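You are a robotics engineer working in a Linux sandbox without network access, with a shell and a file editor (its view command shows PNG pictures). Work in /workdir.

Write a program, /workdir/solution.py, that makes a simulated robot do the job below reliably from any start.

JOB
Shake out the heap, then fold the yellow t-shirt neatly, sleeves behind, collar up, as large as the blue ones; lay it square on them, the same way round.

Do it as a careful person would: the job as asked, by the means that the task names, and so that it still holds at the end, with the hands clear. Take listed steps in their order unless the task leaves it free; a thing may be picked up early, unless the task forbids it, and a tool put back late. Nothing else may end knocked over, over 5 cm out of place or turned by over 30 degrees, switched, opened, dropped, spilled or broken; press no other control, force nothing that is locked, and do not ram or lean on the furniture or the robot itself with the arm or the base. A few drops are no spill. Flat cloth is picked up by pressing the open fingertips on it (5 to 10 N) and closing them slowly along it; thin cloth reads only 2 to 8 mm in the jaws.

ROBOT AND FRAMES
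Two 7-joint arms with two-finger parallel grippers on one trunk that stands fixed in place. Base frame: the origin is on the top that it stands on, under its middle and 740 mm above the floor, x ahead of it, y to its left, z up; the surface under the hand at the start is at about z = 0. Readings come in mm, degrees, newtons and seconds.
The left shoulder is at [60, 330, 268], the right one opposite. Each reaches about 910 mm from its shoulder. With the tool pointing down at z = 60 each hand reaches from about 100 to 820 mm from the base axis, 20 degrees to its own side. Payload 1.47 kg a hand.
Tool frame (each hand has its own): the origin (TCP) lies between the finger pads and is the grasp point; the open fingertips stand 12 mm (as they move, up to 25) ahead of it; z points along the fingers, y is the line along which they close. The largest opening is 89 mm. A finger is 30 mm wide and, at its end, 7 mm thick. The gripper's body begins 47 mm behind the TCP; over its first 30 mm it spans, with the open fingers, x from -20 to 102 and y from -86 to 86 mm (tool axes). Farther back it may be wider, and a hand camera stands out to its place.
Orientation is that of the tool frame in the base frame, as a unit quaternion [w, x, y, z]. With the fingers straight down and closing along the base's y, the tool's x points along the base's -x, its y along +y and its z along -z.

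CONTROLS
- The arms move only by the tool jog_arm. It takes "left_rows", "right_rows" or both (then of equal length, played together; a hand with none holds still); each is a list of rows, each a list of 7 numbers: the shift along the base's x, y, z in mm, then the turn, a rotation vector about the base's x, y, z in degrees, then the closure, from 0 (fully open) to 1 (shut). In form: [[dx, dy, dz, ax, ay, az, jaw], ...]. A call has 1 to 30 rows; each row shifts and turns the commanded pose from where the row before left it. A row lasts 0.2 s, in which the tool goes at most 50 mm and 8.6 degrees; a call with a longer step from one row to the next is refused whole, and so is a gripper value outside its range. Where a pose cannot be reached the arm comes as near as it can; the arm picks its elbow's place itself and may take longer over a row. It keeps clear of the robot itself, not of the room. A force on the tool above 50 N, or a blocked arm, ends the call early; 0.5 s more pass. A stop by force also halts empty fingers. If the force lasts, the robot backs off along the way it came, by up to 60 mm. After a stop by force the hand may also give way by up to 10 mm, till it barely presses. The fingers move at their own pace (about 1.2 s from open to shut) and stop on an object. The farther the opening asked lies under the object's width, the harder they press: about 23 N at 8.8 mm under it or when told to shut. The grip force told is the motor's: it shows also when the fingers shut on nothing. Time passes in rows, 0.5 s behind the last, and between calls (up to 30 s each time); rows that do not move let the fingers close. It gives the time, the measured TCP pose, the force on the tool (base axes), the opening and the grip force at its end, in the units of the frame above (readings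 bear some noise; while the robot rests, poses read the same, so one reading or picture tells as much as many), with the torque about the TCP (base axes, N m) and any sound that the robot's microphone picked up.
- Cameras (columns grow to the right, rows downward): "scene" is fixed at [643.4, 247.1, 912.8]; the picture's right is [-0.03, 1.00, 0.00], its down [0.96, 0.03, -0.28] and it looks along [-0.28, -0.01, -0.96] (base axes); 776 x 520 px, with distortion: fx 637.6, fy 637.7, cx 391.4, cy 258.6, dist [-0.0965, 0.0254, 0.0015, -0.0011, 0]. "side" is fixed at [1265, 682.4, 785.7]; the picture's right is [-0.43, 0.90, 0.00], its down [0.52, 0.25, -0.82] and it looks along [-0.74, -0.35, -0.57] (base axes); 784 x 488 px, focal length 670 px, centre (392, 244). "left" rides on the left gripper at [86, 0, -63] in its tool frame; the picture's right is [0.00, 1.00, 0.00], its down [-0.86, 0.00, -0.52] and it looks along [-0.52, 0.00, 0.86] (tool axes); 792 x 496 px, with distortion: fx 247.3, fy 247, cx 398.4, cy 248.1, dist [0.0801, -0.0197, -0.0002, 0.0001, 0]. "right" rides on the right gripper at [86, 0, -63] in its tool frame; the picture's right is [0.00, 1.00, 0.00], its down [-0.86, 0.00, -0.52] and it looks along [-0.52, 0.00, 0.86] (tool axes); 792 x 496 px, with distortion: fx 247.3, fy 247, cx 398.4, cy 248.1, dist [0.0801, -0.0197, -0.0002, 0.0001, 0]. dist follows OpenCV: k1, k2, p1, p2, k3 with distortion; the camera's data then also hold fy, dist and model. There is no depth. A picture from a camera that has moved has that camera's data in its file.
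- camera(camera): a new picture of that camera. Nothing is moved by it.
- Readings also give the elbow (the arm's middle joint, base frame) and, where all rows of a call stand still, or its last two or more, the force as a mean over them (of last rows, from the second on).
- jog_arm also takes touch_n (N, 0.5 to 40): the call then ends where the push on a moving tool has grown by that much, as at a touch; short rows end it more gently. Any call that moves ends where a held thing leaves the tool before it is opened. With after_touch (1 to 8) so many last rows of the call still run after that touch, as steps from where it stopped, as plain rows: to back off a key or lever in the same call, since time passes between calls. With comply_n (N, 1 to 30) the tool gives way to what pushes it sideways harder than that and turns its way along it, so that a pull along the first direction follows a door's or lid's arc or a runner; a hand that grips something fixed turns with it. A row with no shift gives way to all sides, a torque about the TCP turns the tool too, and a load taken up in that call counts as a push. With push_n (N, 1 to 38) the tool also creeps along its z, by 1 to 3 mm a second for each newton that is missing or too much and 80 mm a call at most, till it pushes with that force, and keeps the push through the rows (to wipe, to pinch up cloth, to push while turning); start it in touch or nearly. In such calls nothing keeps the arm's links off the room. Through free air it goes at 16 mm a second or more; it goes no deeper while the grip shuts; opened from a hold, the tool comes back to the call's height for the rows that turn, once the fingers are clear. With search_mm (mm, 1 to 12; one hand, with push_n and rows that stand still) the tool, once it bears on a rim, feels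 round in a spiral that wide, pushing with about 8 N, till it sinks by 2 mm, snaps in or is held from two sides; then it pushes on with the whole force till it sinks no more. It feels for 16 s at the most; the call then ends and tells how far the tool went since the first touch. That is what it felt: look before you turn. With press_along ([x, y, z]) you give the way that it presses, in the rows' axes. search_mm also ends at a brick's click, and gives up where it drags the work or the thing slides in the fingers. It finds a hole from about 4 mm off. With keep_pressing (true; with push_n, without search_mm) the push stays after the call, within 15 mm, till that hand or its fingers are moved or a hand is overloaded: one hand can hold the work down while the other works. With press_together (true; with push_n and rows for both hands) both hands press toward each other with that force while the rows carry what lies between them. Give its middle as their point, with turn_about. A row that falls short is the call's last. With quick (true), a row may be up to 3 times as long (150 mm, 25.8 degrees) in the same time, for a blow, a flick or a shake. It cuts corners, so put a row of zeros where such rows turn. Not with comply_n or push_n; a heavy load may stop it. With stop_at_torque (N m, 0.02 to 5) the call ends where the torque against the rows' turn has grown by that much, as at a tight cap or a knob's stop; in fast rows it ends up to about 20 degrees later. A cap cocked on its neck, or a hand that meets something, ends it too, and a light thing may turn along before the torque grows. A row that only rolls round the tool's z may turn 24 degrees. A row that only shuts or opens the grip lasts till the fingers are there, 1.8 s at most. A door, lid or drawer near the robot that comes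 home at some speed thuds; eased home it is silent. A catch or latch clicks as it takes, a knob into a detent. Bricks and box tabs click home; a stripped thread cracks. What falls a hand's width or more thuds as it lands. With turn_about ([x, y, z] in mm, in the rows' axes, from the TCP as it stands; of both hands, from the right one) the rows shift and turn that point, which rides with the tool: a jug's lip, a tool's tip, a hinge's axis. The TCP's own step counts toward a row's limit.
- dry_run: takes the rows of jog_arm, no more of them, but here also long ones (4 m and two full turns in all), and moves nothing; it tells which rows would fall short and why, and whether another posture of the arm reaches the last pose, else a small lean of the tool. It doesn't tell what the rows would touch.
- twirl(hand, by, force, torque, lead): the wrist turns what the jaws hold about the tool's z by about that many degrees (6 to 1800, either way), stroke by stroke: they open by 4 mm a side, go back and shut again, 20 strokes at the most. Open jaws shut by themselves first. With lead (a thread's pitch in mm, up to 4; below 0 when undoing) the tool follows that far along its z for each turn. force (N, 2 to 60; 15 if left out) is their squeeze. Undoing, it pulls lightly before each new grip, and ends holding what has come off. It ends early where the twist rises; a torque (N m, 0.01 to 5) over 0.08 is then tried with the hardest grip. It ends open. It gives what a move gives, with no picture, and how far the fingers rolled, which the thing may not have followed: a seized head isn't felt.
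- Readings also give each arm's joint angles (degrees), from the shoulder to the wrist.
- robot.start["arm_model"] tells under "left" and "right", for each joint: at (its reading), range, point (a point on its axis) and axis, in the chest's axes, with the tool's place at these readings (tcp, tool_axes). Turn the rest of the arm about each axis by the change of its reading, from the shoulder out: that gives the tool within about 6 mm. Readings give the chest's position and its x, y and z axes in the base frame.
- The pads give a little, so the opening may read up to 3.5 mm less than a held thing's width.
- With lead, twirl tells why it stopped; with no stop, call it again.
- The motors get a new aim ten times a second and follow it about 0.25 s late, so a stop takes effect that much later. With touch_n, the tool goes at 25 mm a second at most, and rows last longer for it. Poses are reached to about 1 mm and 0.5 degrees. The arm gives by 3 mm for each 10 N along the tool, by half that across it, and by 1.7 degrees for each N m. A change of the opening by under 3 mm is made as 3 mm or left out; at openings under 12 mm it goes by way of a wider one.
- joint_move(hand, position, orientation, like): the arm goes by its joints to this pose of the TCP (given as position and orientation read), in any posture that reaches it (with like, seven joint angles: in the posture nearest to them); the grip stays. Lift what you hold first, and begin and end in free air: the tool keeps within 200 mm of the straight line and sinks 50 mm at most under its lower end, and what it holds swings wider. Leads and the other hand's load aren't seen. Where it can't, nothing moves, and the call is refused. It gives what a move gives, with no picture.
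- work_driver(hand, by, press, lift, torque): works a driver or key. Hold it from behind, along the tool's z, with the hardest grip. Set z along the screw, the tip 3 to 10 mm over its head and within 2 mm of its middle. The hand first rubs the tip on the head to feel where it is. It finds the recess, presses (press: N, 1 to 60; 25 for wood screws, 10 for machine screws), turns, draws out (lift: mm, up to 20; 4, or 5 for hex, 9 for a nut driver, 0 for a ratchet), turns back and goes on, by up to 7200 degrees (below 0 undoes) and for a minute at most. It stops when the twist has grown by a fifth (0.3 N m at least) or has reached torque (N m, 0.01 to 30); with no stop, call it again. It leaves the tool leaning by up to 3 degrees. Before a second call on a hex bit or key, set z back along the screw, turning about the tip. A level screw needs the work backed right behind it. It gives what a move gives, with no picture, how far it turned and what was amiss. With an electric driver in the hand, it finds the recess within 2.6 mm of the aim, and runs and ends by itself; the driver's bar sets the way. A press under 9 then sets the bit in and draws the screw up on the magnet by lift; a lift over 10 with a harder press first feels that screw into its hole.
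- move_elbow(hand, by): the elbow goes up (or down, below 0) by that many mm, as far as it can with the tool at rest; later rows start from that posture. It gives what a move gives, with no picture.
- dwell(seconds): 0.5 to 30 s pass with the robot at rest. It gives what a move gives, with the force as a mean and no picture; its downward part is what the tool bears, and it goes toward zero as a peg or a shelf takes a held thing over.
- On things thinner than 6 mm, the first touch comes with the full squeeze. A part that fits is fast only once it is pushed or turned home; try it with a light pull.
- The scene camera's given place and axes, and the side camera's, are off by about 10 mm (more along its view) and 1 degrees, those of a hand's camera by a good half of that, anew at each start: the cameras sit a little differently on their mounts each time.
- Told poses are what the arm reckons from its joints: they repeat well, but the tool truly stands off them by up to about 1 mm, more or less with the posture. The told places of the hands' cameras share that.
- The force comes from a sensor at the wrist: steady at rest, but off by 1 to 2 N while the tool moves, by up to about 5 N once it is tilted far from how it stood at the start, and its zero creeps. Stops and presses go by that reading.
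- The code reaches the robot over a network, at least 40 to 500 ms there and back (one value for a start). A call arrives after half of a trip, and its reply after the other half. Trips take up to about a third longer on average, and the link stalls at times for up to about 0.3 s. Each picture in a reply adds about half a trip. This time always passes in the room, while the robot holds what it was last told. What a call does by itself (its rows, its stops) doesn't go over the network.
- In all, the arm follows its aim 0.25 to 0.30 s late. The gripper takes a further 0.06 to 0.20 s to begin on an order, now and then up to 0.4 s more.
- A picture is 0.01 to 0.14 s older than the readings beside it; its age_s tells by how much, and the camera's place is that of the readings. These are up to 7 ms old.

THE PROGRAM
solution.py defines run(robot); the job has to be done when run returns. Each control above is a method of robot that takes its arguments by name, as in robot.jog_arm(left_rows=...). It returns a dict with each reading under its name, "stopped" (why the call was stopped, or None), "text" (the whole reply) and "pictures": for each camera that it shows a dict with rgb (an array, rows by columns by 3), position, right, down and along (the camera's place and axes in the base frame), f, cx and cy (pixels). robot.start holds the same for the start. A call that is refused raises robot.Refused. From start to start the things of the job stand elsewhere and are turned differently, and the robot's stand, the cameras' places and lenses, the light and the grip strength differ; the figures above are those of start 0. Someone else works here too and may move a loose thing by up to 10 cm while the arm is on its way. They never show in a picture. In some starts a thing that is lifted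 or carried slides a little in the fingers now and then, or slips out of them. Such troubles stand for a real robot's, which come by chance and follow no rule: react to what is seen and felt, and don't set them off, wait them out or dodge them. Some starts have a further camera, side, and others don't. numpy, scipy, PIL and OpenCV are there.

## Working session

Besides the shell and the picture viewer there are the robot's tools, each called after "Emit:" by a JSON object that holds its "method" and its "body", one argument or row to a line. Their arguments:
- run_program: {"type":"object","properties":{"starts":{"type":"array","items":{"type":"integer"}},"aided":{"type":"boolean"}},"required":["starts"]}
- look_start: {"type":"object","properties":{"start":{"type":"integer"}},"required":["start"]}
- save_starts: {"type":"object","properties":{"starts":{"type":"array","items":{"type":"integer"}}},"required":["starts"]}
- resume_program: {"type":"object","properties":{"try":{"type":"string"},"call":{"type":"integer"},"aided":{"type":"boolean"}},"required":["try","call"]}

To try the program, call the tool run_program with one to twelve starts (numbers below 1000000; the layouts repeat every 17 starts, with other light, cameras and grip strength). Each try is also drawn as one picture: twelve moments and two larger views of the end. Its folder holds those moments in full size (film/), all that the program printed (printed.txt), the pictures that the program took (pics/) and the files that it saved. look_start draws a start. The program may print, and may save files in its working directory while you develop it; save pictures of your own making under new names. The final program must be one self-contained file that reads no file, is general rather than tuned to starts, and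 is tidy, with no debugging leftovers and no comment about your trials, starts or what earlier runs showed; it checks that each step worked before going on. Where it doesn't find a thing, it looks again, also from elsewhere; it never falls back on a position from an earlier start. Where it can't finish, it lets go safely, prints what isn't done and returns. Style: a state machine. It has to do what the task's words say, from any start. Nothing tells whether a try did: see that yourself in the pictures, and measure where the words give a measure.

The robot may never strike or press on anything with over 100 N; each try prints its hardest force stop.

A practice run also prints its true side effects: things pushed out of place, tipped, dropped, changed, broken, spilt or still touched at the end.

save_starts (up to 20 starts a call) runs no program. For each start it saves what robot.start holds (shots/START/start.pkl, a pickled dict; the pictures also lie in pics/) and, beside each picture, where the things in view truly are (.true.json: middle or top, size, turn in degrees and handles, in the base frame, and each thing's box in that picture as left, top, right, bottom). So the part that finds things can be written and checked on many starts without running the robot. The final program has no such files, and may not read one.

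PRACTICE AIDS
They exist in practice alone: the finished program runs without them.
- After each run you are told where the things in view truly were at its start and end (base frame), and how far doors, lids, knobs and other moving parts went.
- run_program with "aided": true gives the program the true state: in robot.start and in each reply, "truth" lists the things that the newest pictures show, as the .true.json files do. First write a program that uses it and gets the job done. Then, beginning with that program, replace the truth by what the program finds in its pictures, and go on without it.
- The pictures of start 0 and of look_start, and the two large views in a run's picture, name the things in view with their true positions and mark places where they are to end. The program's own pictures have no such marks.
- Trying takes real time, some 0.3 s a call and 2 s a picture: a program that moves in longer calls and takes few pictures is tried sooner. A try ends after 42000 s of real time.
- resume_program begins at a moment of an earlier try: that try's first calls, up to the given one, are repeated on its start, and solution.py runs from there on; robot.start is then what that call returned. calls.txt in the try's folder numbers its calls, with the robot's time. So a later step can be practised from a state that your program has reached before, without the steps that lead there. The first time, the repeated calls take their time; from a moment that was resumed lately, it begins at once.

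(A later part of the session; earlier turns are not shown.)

```bash
cd /workdir; head -c 3500 dev/gaptest.py; grep -h -i -E "short|robot itself|blocked" runs/*/printed.txt | cut -c1-330 | sort | uniq -c | sort -rn | head -30; grep -h DRY runs/007_start2/printed.txt
```

```text
from foldtest import *
import pickle,os
PILES={2:(-211,99,50),3:(-262,231,44),4:(-268,172,38),5:(-237,176,20),6:(-201,173,65),7:(-189,150,49),9:(-164,121,61),10:(-172,147,35),12:(-227,122,50),13:(-271,166,27),16:(-295,261,60)}
Rz=lambda a:np.array([hd(a),hd(a+90),UPv])
def packets():
    out=[]
    for k,kw in enumerate(KW):
        f=f'/tmp/packet{k}.npy'
        if not os.path.exists(f): np.save(f,packet(kw)[1])
        out.append((Cloth(15,th=2.4,soft=.1,**kw),np.load(f)))
    return out
class Scene:
    def __init__(s,c,x0,i):
        s.c,s.x0=c,x0; x,y,s.a=PILES[i]; s.m=np.array([x,y,0.]); s.up=hd(s.a); s.side=hd(s.a-90); I=np.eye(3)
        c.boxes([(s.m,np.array([s.side,s.up,UPv]),[95,110,29],12),([0,0,0],I,[0,0,300],43),([60,330,0],I,[0,0,300],47)])
    def put(s,centre,collar):
        "x0 has its collar toward -y"
        s.c.set(s.x0@Rz(collar+90)+centre); return hd(collar),hd(collar-90)
    def local(s): return (s.c.x[:,:3]-s.m)@np.array([s.side,s.up,UPv]).T
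    def mask(s):
        z=geometry(s.c,s.local(),np.array([-250,-250.]),2.,250)[0]; j,i=np.nonzero(z>0); return np.c_[i,j]*2.-250,z[z>0]
    def measure(s):
        p,z=s.mask(); lo,hi=np.percentile(p,[.3,99.7],0); n=s.local()[s.c.marks['N']]
        return np.r_[lo+[107,122],hi-[107,122]].round().astype(int).tolist(),round(len(p)*4/np.prod(hi-lo),2),int(np.percentile(z,98)-41),int(n[0])
    def pic(s,text=''):
        im=top(s.c,s.local().astype('f4'),marks=False,half=200,step=1.8,centre=(0,0)); n=len(im)/2
        cv2.rectangle(im,(int(n-122/1.8),int(n-107/1.8)),(int(n+122/1.8),int(n+107/1.8)),(255,120,0),1); cv2.putText(im,text,(3,14),0,.45,(255,255,255),1); return im
    def corners(s):
        p,_=s.mask(); out=[]
        for sg in([1,1],[-1,1],[-1,-1],[1,-1]):
            d=p@sg; out.append((p[d>d.max()-8].mean(0),np.array(sg)*[102,117]))
        return out
    def world(s,p): return s.m+p[0]*s.side+p[1]*s.up
    def correct(s):
        p,t=max(s.corners(),key=lambda c:nrm(c[0]-c[1])-.5*((c[0]-c[1])@un(c[1])))
        if nrm(p-t)<14: return False
        pts=s.mask()[0]; d=un(pts[nrm(pts-p)<60].mean(0)-p); out=brg(s.world(-d)-s.m)
        h=Edge(s.c,[s.world(p+d*38)],[out],tilt=40,floor=41); h.by(UPv*12,100).to(s.world(t-un(t)*36)+UPv*66,150,a=h.a+((brg(s.world(t)-s.m)-out+180)%360-180)).by(-UPv*8,100,sq=10); h.release(); return True
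GAP=np.array([29,162,0.]); G=169.7
def glide(h,pts,speed=200):
    for p,a in pts: h.to(p,speed,a=h.a+((a-h.a+180)%360-180))
def edge_first(s,z=75,swing=0):
    up,side=s.put(GAP-hd(G)*260,G+180); p=GAP-hd(G)*260-up*88; h=Edge(s.c,[p],[G]); e=s.m-s.up*88; b=s.a+180
    glide(h,[(p+UPv*25,G),(GAP-hd(G)*30+UPv*z,G),(GAP+hd(G)*60+UPv*z,G+5),(e+s.up*120-s.side*swing+UPv*z,(G+2*b)/3),(e+UPv*65,b)]); h.by(-UPv*8,100,sq=20); h.release()
def corner_first(s,z=70,sg=-1):
    e=s.m-s.up*92+sg*s.side*77; b=brg(e-s.m)%360; col=G+(s.a-b); up,side=s.put(GAP-hd(G)*330,col); p=GAP-hd(G)*330-up*92+sg*side*77; h=Edge(s.c,[p],[G])
    glide(h,[(p+UPv*20,G),(GAP-hd(G)*30+UPv*z,G),(GAP+hd(G)*60+UPv*z,G),(e-hd(b)*120+UPv*z,(G+2*b)/3),(e+UPv*60,b)]); h.by(-UPv*5,100,sq=20); h.release()
def hang(s,sg=-1,two=False):
    o=np.array([400,0,0.]); up,side=s.put(o,s.a); d=sg*up; off=[side*75,-side*75] if two else[0*side]; h=Edge(s.c,[o+d*88+k for k in off],[brg(d)]*len(off)); e=s.m+d*88+np.array(off); L=210; keep=s.c.nbox; s.c.nbox=1
    h.by(-d*L*.4+UPv*L*.7,250).to(h.p*[1,1,0]+UPv*(L+70),250,sq=90).to(e-d*(L-20)+UPv*(L+70),250).rest(.6); s.c.nbox=keep
    h.by(-U      1 lib.Trouble: the left arm was stopped: stopped (left hand): the arm was blocked (forearm on something outside); the commanded pose is now the measured one
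      1 jog_arm real 89.7 sim 13.1 stopped in row 10 (left hand): the arm was blocked (forearm on something outside); the commanded pose is now the measured one [] [('left', [518.4, 419.9, 349.8], 14.1, [0.6, 0.5, -1.2]), ('right', [330.4, -99.6, 329.4], 89.0, [0.3, 0.0, -0.2])]
      1 TROUBLE the left arm was stopped: stopped (left hand): the arm was blocked; the commanded pose is now the measured one
      1 DRY {'stopped': None, 'text': 'left hand would fall short: row 2 (row 2: the arm is stretched; short by 1375.0 mm and 0.0 degrees; no clear posture reaches the last pose from here)', 'left hand would fall short': 'row 2 (row 2: the arm is stretched; short by 1375.0 mm and 0.0 degrees; no clear posture reaches the last pose from 
      1 DRY {'stopped': None, 'text': 'left hand would fall short: row 2 (row 2: the arm is stretched; short by 1330.0 mm and 0.0 degrees; no clear posture reaches the last pose from here)', 'left hand would fall short': 'row 2 (row 2: the arm is stretched; short by 1330.0 mm and 0.0 degrees; no clear posture reaches the last pose from 
      1 DRY {'stopped': None, 'text': 'left hand would fall short: row 2 (row 2: the arm is stretched; short by 1301.0 mm and 0.0 degrees; no clear posture reaches the last pose from here)', 'left hand would fall short': 'row 2 (row 2: the arm is stretched; short by 1301.0 mm and 0.0 degrees; no clear posture reaches the last pose from 
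      1 DRY {'stopped': None, 'text': 'left hand would fall short: row 2 (row 2: the arm is stretched; short by 1173.0 mm and 0.0 degrees; no clear posture reaches the last pose from here)', 'left hand would fall short': 'row 2 (row 2: the arm is stretched; short by 1173.0 mm and 0.0 degrees; no clear posture reaches the last pose from 
      1 DRY {'stopped': None, 'text': 'left hand would fall short: row 2 (row 2: joint 7 at its end (1 is at the shoulder); short by 1169.0 mm and 0.0 degrees; no clear posture reaches the last pose from here)', 'left hand would fall short': 'row 2 (row 2: joint 7 at its end (1 is at the shoulder); short by 1169.0 mm and 0.0 degrees; no
      1 DRY {'stopped': None, 'text': 'left hand would fall short: row 2 (row 2: joint 7 at its end (1 is at the shoulder); short by 1148.0 mm and 0.0 degrees; no clear posture reaches the last pose from here)', 'left hand would fall short': 'row 2 (row 2: joint 7 at its end (1 is at the shoulder); short by 1148.0 mm and 0.0 degrees; no
      1 48 joint_move left  | think 0.0 real 10/560 t 312.6(+3.5) stopped (left hand): the arm was blocked (forearm on something outside); the commanded pose is now the measured one l[414, 534, 356] w89.0 f3 r[380, 236, 412] w89.0 f1 dq 80
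      1 276 jog_arm 9  | think 0.0 real 97/7583 t 616.7(+4.0) stopped in row 6 (left hand): the arm was blocked (forearm on something outside); the commanded pose is now the measured one l[284, 499, 39] w28.5 f2 r[213, 205, 77] w28.2 f1
      1 263 jog_arm 3  | think 0.0 real 9/6070 t 595.3(+3.4) stopped in row 1 (left hand): the arm was blocked (upper arm on something outside); the commanded pose is now the measured one l[114, 300, 439] w88.8 f1 r[182, -40, 233] w88.8 f0
      1 1 joint_move left  | think 7.7 real 17/25 t 5.4(+5.4) stopped (left hand): the arm was blocked; the commanded pose is now the measured one l[279, -63, 326] w88.8 f1 r[340, -412, 345] w88.8 f1 dq 51
      1   the move was stopped: stopped in row 6 (left hand): the arm was blocked (forearm on something outside); the commanded pose is now the measured one
      1   the move was stopped: stopped in row 1 (left hand): the arm was blocked (upper arm on something outside); the commanded pose is now the measured one
DRY {'stopped': None, 'text': 'left hand would fall short: row 2 (row 2: the arm is stretched; short by 1375.0 mm and 0.0 degrees; no clear posture reaches the last pose from here)', 'left hand would fall short': 'row 2 (row 2: the arm is stretched; short by 1375.0 mm and 0.0 degrees; no clear posture reaches the last pose from here)', 'truth': [{'name': 'yellow t-shirt', 'centre': [259.0, -173.0, 35.0], 'corners': [[329.0, -263.0, 10.0], [382.0, -163.0, 4.0], [229.0, -85.0, 12.0], [130.0, -174.0, 3.0]], 'top_z': 131.0, 'own_corners': [[189.0, -212.0, 2.0], [245.0, -152.0, 1.0], [328.0, -246.0, 1.0], [169.0, -144.0, 3.0]], 'lies_open': 0.18, 'neck': [365.0, -165.0, 2.0]}, {'name': 'comb set box', 'centre': [428.0, 11.0, 713.0], 'size': [150.0, 48.0, 26.0], 'yaw': -45.0, 'tilt': 0, 'foot_top_z':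 [700.0, 726.0]}], 'pictures': {}}
```

```bash
cd /workdir; python - <<'E'
import cv2,numpy as np,glob
fs=['shots/2/pics/000_side.png','shots/2/pics/000_scene.png']
fs=[f for f in fs if cv2.imread(f) is not None] or sorted(glob.glob('shots/2/pics/*.png'))
print(sorted(glob.glob('shots/2/pics/*')))
import os
p=sorted(glob.glob('runs/007_start2/pics/*.png'))
print(p[:20])
ims=[cv2.resize(cv2.imread(f),(780,500)) for f in fs[:2]+[x for x in p if 'scene' not in x][6:10]]
cv2.imwrite('/tmp/m.jpg',np.vstack([np.hstack(ims[i:i+2]) for i in range(0,len(ims)-1,2)]))
E
```

```text
['shots/2/pics/000_left.json', 'shots/2/pics/000_left.png', 'shots/2/pics/000_left.true.json', 'shots/2/pics/000_right.json', 'shots/2/pics/000_right.png', 'shots/2/pics/000_right.true.json', 'shots/2/pics/000_scene.json', 'shots/2/pics/000_scene.png', 'shots/2/pics/000_scene.true.json', 'shots/2/pics/000_side.json', 'shots/2/pics/000_side.png', 'shots/2/pics/000_side.true.json']
['runs/007_start2/pics/000_left.png', 'runs/007_start2/pics/000_right.png', 'runs/007_start2/pics/000_scene.png', 'runs/007_start2/pics/000_side.png', 'runs/007_start2/pics/003_scene.png', 'runs/007_start2/pics/004_left.png', 'runs/007_start2/pics/005_right.png', 'runs/007_start2/pics/006_scene.png', 'runs/007_start2/pics/007_left.png', 'runs/007_start2/pics/008_right.png', 'runs/007_start2/pics/025_left.png', 'runs/007_start2/pics/026_right.png', 'runs/007_start2/pics/027_scene.png', 'runs/007_start2/pics/033_right.png', 'runs/007_start2/pics/034_left.png', 'runs/007_start2/pics/035_scene.png', 'runs/007_start2/pics/047_right.png', 'runs/007_start2/pics/048_left.png', 'runs/007_start2/pics/049_scene.png', 'runs/007_start2/pics/060_side.png']
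```

View /tmp/m.jpg

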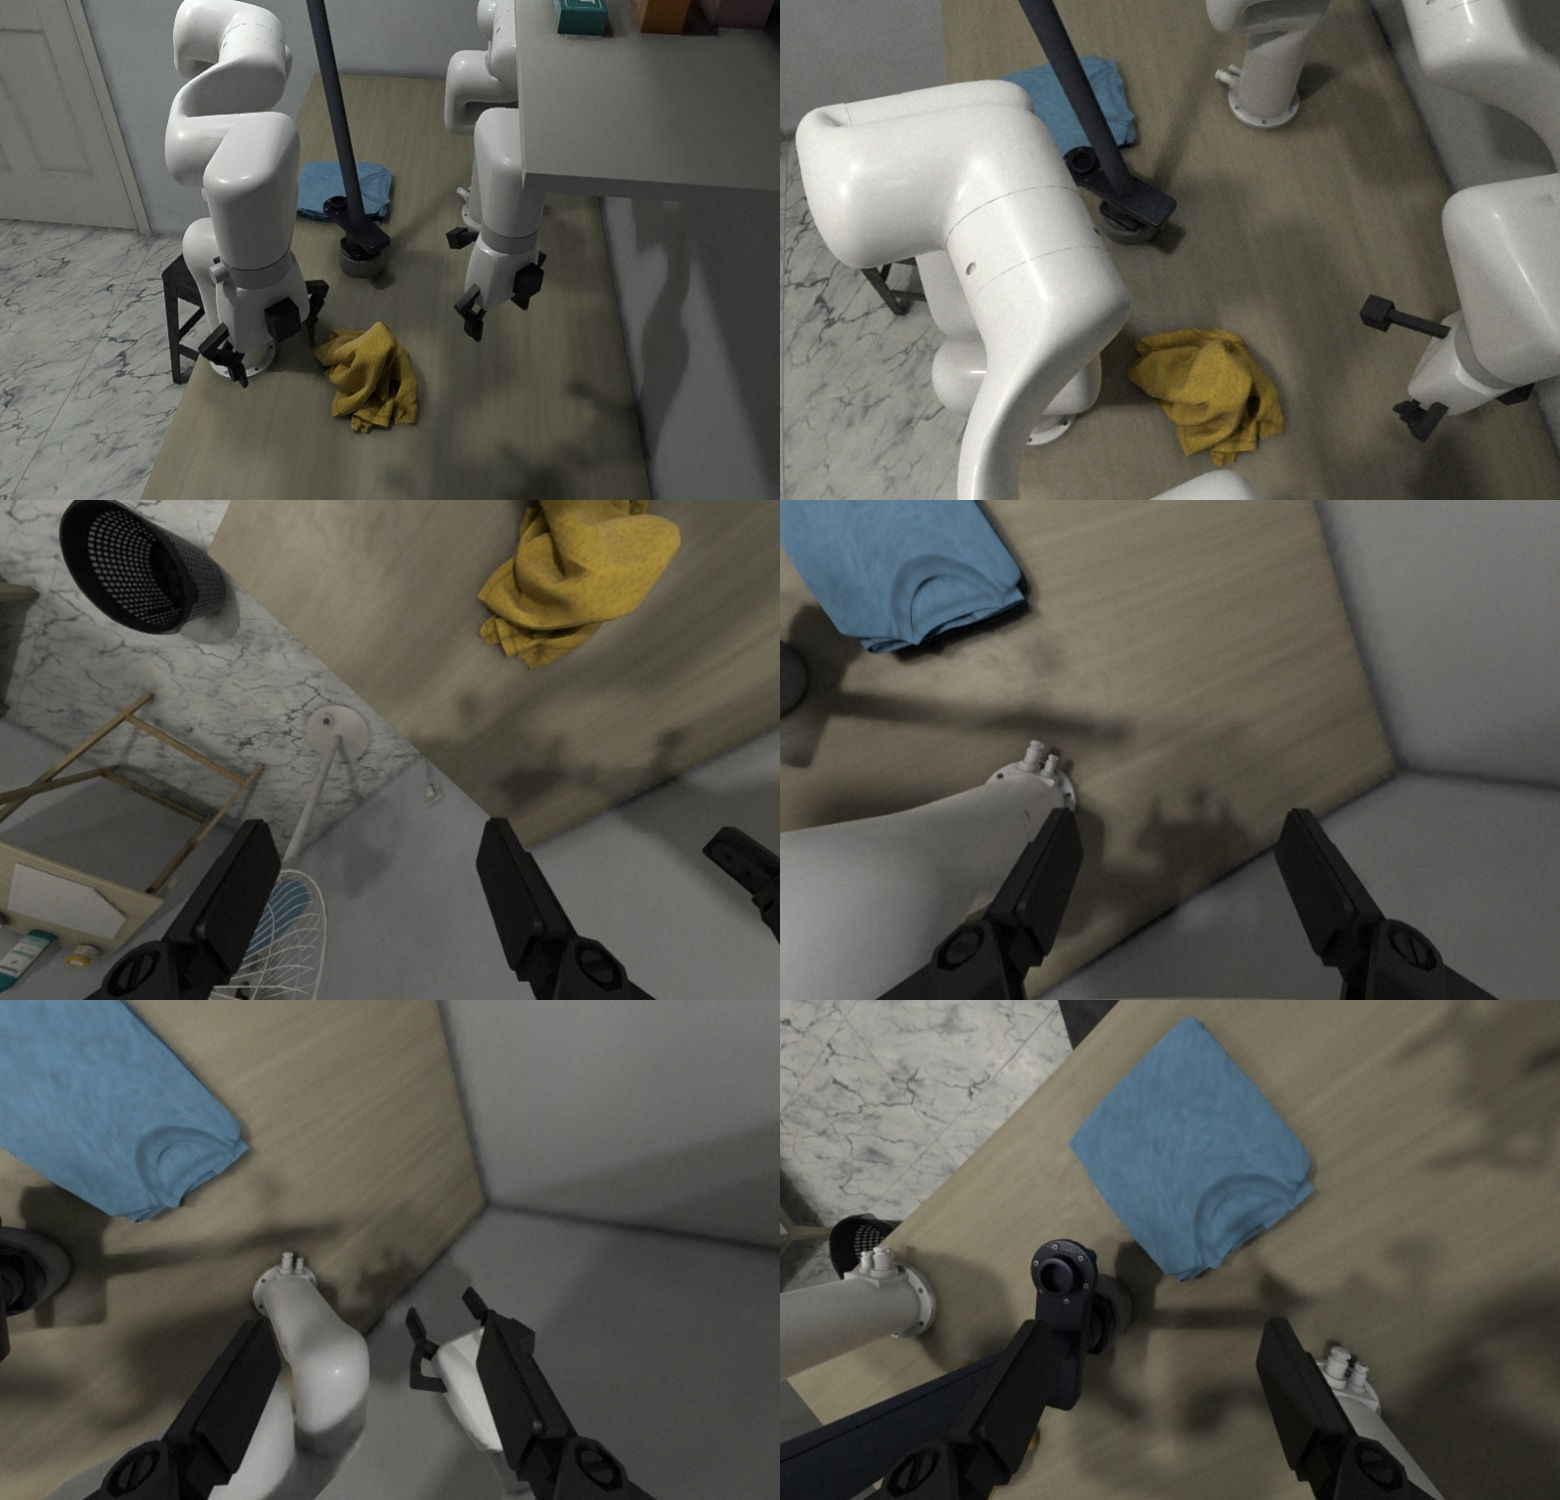

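```bash
cd /workdir; cat > /tmp/val.py <<'E'
import sys; sys.path.insert(0,'/workdir/dev')
from lib import *
out=[]
for f in sorted(glob.glob('/workdir/runs/0[01][3-8]_start*/log.pkl')):
    n=int(f.split('start')[1].split('/')[0]); arms=arms_of(start(n)); last=None
    for name,k,r in recs(f):
        if name=='jog_arm' and last and not r['stopped'] and 'push_n' not in k:
            for h in HANDS:
                rows=k.get(h+'_rows')
                if rows is None: continue
                a=arms[h]; q=np.radians(last[h+'_joint angles'])[None]; p,R=[x[0] for x in a.pose(q)]; L=0
                for row in np.array(rows):
                    R2=spin(np.radians(row[3:6]))@R; p=p+row[:3]+TIP*(R2-R)[:,2]; R=R2; q,m=a.follow(q,p,R,4); L+=norm(row[:3])
                t=np.radians(r[h+'_joint angles'])[None]; e=norm(a.spheres(q)-a.spheres(t))[0]
                if L>200: out.append((e.max(),L,np.degrees(np.abs(q-t).max()),m[0],f[14:24],h,r['time'],np.degrees(t[0]).round()))
        if 'left_position' in r: last=r
E=np.array([o[:3] for o in out]); print(len(E),np.percentile(E[:,0],[50,75,90,95,99]))
for o in sorted(out,key=lambda o:-o[0])[:25]: print(*[round(x) if isinstance(x,float) else x for x in o])
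E
export OPENBLAS_NUM_THREADS=1; python /tmp/val.py
```

```text
313 [ 5.6  8.9 16.7 22.5 42.5]
404 467 102 422 007_start1 right 550 [ 17.   5.  14.  97.  17.  39. -40.]
165 1020 53 0 007_start1 left 613 [ 55. -26. -85. 155. -57.  52.  88.]
54 985 11 0 007_start2 right 216 [148. -83. -97.  99. -92.  69.  29.]
43 1019 9 0 007_start0 left 189 [ 76.  33. -98. 160.  46.  44. -58.]
39 673 10 0 005_start3 left 30 [-80. -24. 110. 141.  49.  44.  18.]
35 450 25 0 007_start0 right 304 [ 26.  15.  10.  99.  18.   5. -52.]
35 969 12 0 007_start1 right 111 [ 95.  35. -26. 105.  36.  46. 124.]
28 871 20 0 007_start2 left 167 [  7.   2.  22. 152.   7.  32.  -1.]
26 675 6 0 005_start9 right 30 [-56. -36. 116. 128.  54.  51.  38.]
25 712 6 0 007_start3 left 456 [ 12. -39.  52. 113.  45.  65.  48.]
25 870 14 0 005_start3 left 26 [-44. -25. 108.  93.  63.  15.  25.]
24 903 18 0 007_start1 left 666 [  98.   -7. -147.  147.    4.   28.   32.]
24 1220 7 0 007_start9 right 478 [-106.  -52.  130.   92.   57.   72.   39.]
24 692 4 0 005_start5 left 150 [ 21. -49.  49. 132. 131.  53. 130.]
23 872 16 0 007_start2 left 330 [101.  -4. -72. 160.  27.  16. -44.]
23 696 16 0 005_start9 left 162 [114. -25. -19. 134.  16.  -7.  14.]
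22 1061 6 0 007_start3 right 502 [ 157.  -57. -123.   94.  -51.   54.  -18.]
22 572 7 0 005_start2 left 115 [ 86. -22.   5. 132.  11.  -6.  29.]
21 1343 8 0 005_start6 right 76 [ 19. -32. -13.  74. -43. 136.  14.]
21 911 5 0 007_start3 right 463 [ 158.  -61. -122.  104.  -86.   31.    9.]
21 675 6 0 005_start6 right 40 [ 21.  25.  43. 128. -26.  42.  82.]
20 1235 6 0 007_start3 right 218 [ 57.  42. -33.  99.  37.  43. -99.]
20 697 7 0 007_start9 left 222 [ 40. -36.  40. 126.  26.  29.  12.]
20 1016 6 0 007_start1 left 510 [-119.  -13.   69.  159.   47.   52.  -14.]
19 445 5 0 007_start2 left 159 [ 42. -34.  38. 136.  81.  26.  -6.]
```

```bash
cd /workdir && ls -la . src dev data runs | head -150 && wc -l src/* && ps aux | grep python | head
```

```text
.:
total 44
drwxr-xr-x 10 agent agent 4096 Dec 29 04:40 .
drwxr-xr-x 22 root  root  4096 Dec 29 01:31 ..
drwxr-xr-x  3 agent agent 4096 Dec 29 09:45 data
drwxr-xr-x  3 agent agent 4096 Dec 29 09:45 dev
drwxr-xr-x  2 agent agent 4096 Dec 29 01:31 pics
drwxr-xr-x  3 agent agent 4096 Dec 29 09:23 q
drwxr-xr-x 46 agent agent 4096 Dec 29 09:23 runs
drwxr-xr-x 36 agent agent 4096 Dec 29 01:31 shots
-rw-r--r--  1 agent agent   66 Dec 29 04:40 solution.py
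drwxr-xr-x  2 agent agent 4096 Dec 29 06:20 src
drwxr-xr-x  3 agent agent 4096 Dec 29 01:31 start0

data:
total 31604
drwxr-xr-x  3 agent agent     4096 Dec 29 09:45 .
drwxr-xr-x 10 agent agent     4096 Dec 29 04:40 ..
-rw-r--r--  1 agent agent 20767903 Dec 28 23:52 g1.pkl
-rw-r--r--  1 agent agent  9964784 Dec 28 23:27 g2.pkl
-rw-r--r--  1 agent agent  1258536 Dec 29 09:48 g3.pkl
drwxr-xr-x  2 agent agent     4096 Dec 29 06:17 src_007
-rw-r--r--  1 agent agent   175519 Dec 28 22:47 t0.net
-rw-r--r--  1 agent agent   175519 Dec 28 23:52 t1.net

dev:
total 228
drwxr-xr-x  3 agent agent  4096 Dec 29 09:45 .
drwxr-xr-x 10 agent agent  4096 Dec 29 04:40 ..
drwxr-xr-x  2 agent agent  4096 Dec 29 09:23 __pycache__
-rw-r--r--  1 agent agent  4150 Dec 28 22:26 acts.py
-rw-r--r--  1 agent agent  2317 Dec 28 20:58 aid.py
-rw-r--r--  1 agent agent  2053 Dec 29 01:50 b1.py
-rw-r--r--  1 agent agent   894 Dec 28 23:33 build.py
-rw-r--r--  1 agent agent  1165 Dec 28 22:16 charts.py
-rw-r--r--  1 agent agent 17977 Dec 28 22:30 cloth.py
-rw-r--r--  1 agent agent  6942 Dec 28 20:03 core.py
-rw-r--r--  1 agent agent  7842 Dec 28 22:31 draw.py
-rw-r--r--  1 agent agent   176 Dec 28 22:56 ed.py
-rw-r--r--  1 agent agent  5632 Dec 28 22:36 exp005.py
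-rw-r--r--  1 agent agent  1252 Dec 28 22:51 fold1.py
-rw-r--r--  1 agent agent  3626 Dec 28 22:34 foldtest.py
-rw-r--r--  1 agent agent  4127 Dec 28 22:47 gaptest.py
-rw-r--r--  1 agent agent  3979 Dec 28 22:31 gen.py
-rw-r--r--  1 agent agent  3943 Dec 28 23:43 hooks.py
-rw-r--r--  1 agent agent 10941 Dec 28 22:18 jit.py
-rw-r--r--  1 agent agent 17482 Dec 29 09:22 lab.py
-rw-r--r--  1 agent agent   947 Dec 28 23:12 lib.py
-rw-r--r--  1 agent agent  6211 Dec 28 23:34 mock.py
-rw-r--r--  1 agent agent  3252 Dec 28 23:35 mock0.py
-rw-r--r--  1 agent agent   772 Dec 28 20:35 mont.py
-rw-r--r--  1 agent agent   542 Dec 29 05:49 ms.py
-rw-r--r--  1 agent agent  5634 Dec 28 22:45 net.py
-rw-r--r--  1 agent agent  1414 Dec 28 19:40 ov.py
-rw-r--r--  1 agent agent  1725 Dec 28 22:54 piles.py
-rw-r--r--  1 agent agent  1497 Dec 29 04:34 pinches.py
-rw-r--r--  1 agent agent   974 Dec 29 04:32 pm.py
-rw-r--r--  1 agent agent  2721 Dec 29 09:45 pol.py
-rwxr-xr-x  1 agent agent   132 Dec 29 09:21 pr.sh
-rw-r--r--  1 agent agent   438 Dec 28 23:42 sheet.py
-rw-r--r--  1 agent agent  3227 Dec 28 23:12 spots.py
-rw-r--r--  1 agent agent  1527 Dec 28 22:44 stat1.py
-rw-r--r--  1 agent agent  1257 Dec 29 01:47 steptest.py
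-rw-r--r--  1 agent agent  3503 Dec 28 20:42 table.py
-rw-r--r--  1 agent agent  1192 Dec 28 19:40 top.py
-rw-r--r--  1 agent agent  1408 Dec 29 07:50 why.py
-rw-r--r--  1 agent agent   476 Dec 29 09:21 z.py

runs:
total 184
drwxr-xr-x 46 agent agent 4096 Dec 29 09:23 .
drwxr-xr-x 10 agent agent 4096 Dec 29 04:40 ..
drwxr-xr-x  2 agent agent 4096 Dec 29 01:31 002_start1
drwxr-xr-x  2 agent agent 4096 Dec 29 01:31 003_start0
drwxr-xr-x  2 agent agent 4096 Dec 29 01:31 003_start10
drwxr-xr-x  2 agent agent 4096 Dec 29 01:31 003_start14
drwxr-xr-x  2 agent agent 4096 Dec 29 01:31 003_start15
drwxr-xr-x  2 agent agent 4096 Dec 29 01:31 003_start2
drwxr-xr-x  2 agent agent 4096 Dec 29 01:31 003_start5
drwxr-xr-x  2 agent agent 4096 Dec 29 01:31 003_start6
drwxr-xr-x  2 agent agent 4096 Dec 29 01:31 003_start9
drwxr-xr-x  2 agent agent 4096 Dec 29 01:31 005_start1
drwxr-xr-x  3 agent agent 4096 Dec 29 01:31 005_start2
drwxr-xr-x  2 agent agent 4096 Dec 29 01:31 005_start3
drwxr-xr-x  2 agent agent 4096 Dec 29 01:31 005_start5
drwxr-xr-x  2 agent agent 4096 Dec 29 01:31 005_start6
drwxr-xr-x  2 agent agent 4096 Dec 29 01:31 005_start9
drwxr-xr-x  2 agent agent 4096 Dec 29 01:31 006_start0
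drwxr-xr-x  2 agent agent 4096 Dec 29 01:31 006_start10
drwxr-xr-x  2 agent agent 4096 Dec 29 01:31 006_start12
drwxr-xr-x  2 agent agent 4096 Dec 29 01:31 006_start13
drwxr-xr-x  2 agent agent 4096 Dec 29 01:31 006_start16
drwxr-xr-x  2 agent agent 4096 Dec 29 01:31 006_start2
drwxr-xr-x  2 agent agent 4096 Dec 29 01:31 006_start3
drwxr-xr-x  2 agent agent 4096 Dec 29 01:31 006_start4
drwxr-xr-x  2 agent agent 4096 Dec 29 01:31 006_start5
drwxr-xr-x  2 agent agent 4096 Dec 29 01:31 006_start6
drwxr-xr-x  2 agent agent 4096 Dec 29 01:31 006_start7
drwxr-xr-x  2 agent agent 4096 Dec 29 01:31 006_start9
drwxr-xr-x  4 agent agent 4096 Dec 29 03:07 007_start0
drwxr-xr-x  4 agent agent 4096 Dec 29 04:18 007_start1
drwxr-xr-x  4 agent agent 4096 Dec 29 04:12 007_start14
drwxr-xr-x  4 agent agent 4096 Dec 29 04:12 007_start2
drwxr-xr-x  4 agent agent 4096 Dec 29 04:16 007_start3
drwxr-xr-x  4 agent agent 4096 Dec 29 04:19 007_start9
drwxr-xr-x  4 agent agent 4096 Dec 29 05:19 008_start1
drwxr-xr-x  4 agent agent 4096 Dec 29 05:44 009_start2
drwxr-xr-x  4 agent agent 4096 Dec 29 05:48 010_start1
drwxr-xr-x  4 agent agent 4096 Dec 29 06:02 011_start1
drwxr-xr-x  4 agent agent 4096 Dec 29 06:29 012_start1
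drwxr-xr-x  4 agent agent 4096 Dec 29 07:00 013_start1
drwxr-xr-x  4 agent agent 4096 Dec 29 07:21 014_start1
drwxr-xr-x  4 agent agent 4096 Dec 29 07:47 015_start1
drwxr-xr-x  4 agent agent 4096 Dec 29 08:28 016_start1
drwxr-xr-x  4 agent agent 4096 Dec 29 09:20 017_start1
drwxr-xr-x  4 agent agent 4096 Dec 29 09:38 018_start1

src:
total 160
drwxr-xr-x  2 agent agent  4096 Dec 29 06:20 .
drwxr-xr-x 10 agent agent  4096 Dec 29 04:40 ..
-rw-r--r--  1 agent agent  5929 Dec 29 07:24 a_geom.py
-rw-r--r--  1 agent agent 18053 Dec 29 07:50 b_arm.py
-rw-r--r--  1 agent agent  7442 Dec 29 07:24 c_body.py
-rw-r--r--  1 agent agent 15408 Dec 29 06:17 d_sight.py
-rw-r--r--  1 agent agent 22266 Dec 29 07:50 e_moves.py
-rw-r--r--  1 agent agent 21220 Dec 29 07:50 f_plans.py
-rw-r--r--  1 agent agent  8598 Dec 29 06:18 g_eyes.py
-rw-r--r--  1 agent agent  4095 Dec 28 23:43 h_holds.py
-rw-r--r--  1 agent agent 13117 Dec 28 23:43 i_job.py
-rw-r--r--  1 agent agent 18183 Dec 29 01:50 z_weights.py
   166 src/a_geom.py
   323 src/b_arm.py
   150 src/c_body.py
   289 src/d_sight.py
   395 src/e_moves.py
   347 src/f_plans.py
   158 src/g_eyes.py
    73 src/h_holds.py
   261 src/i_job.py
   155 src/z_weights.py
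  2317 total
agent     5365  0.0  0.0   4320  2668 ?        S    09:48   0:00 grep python
```

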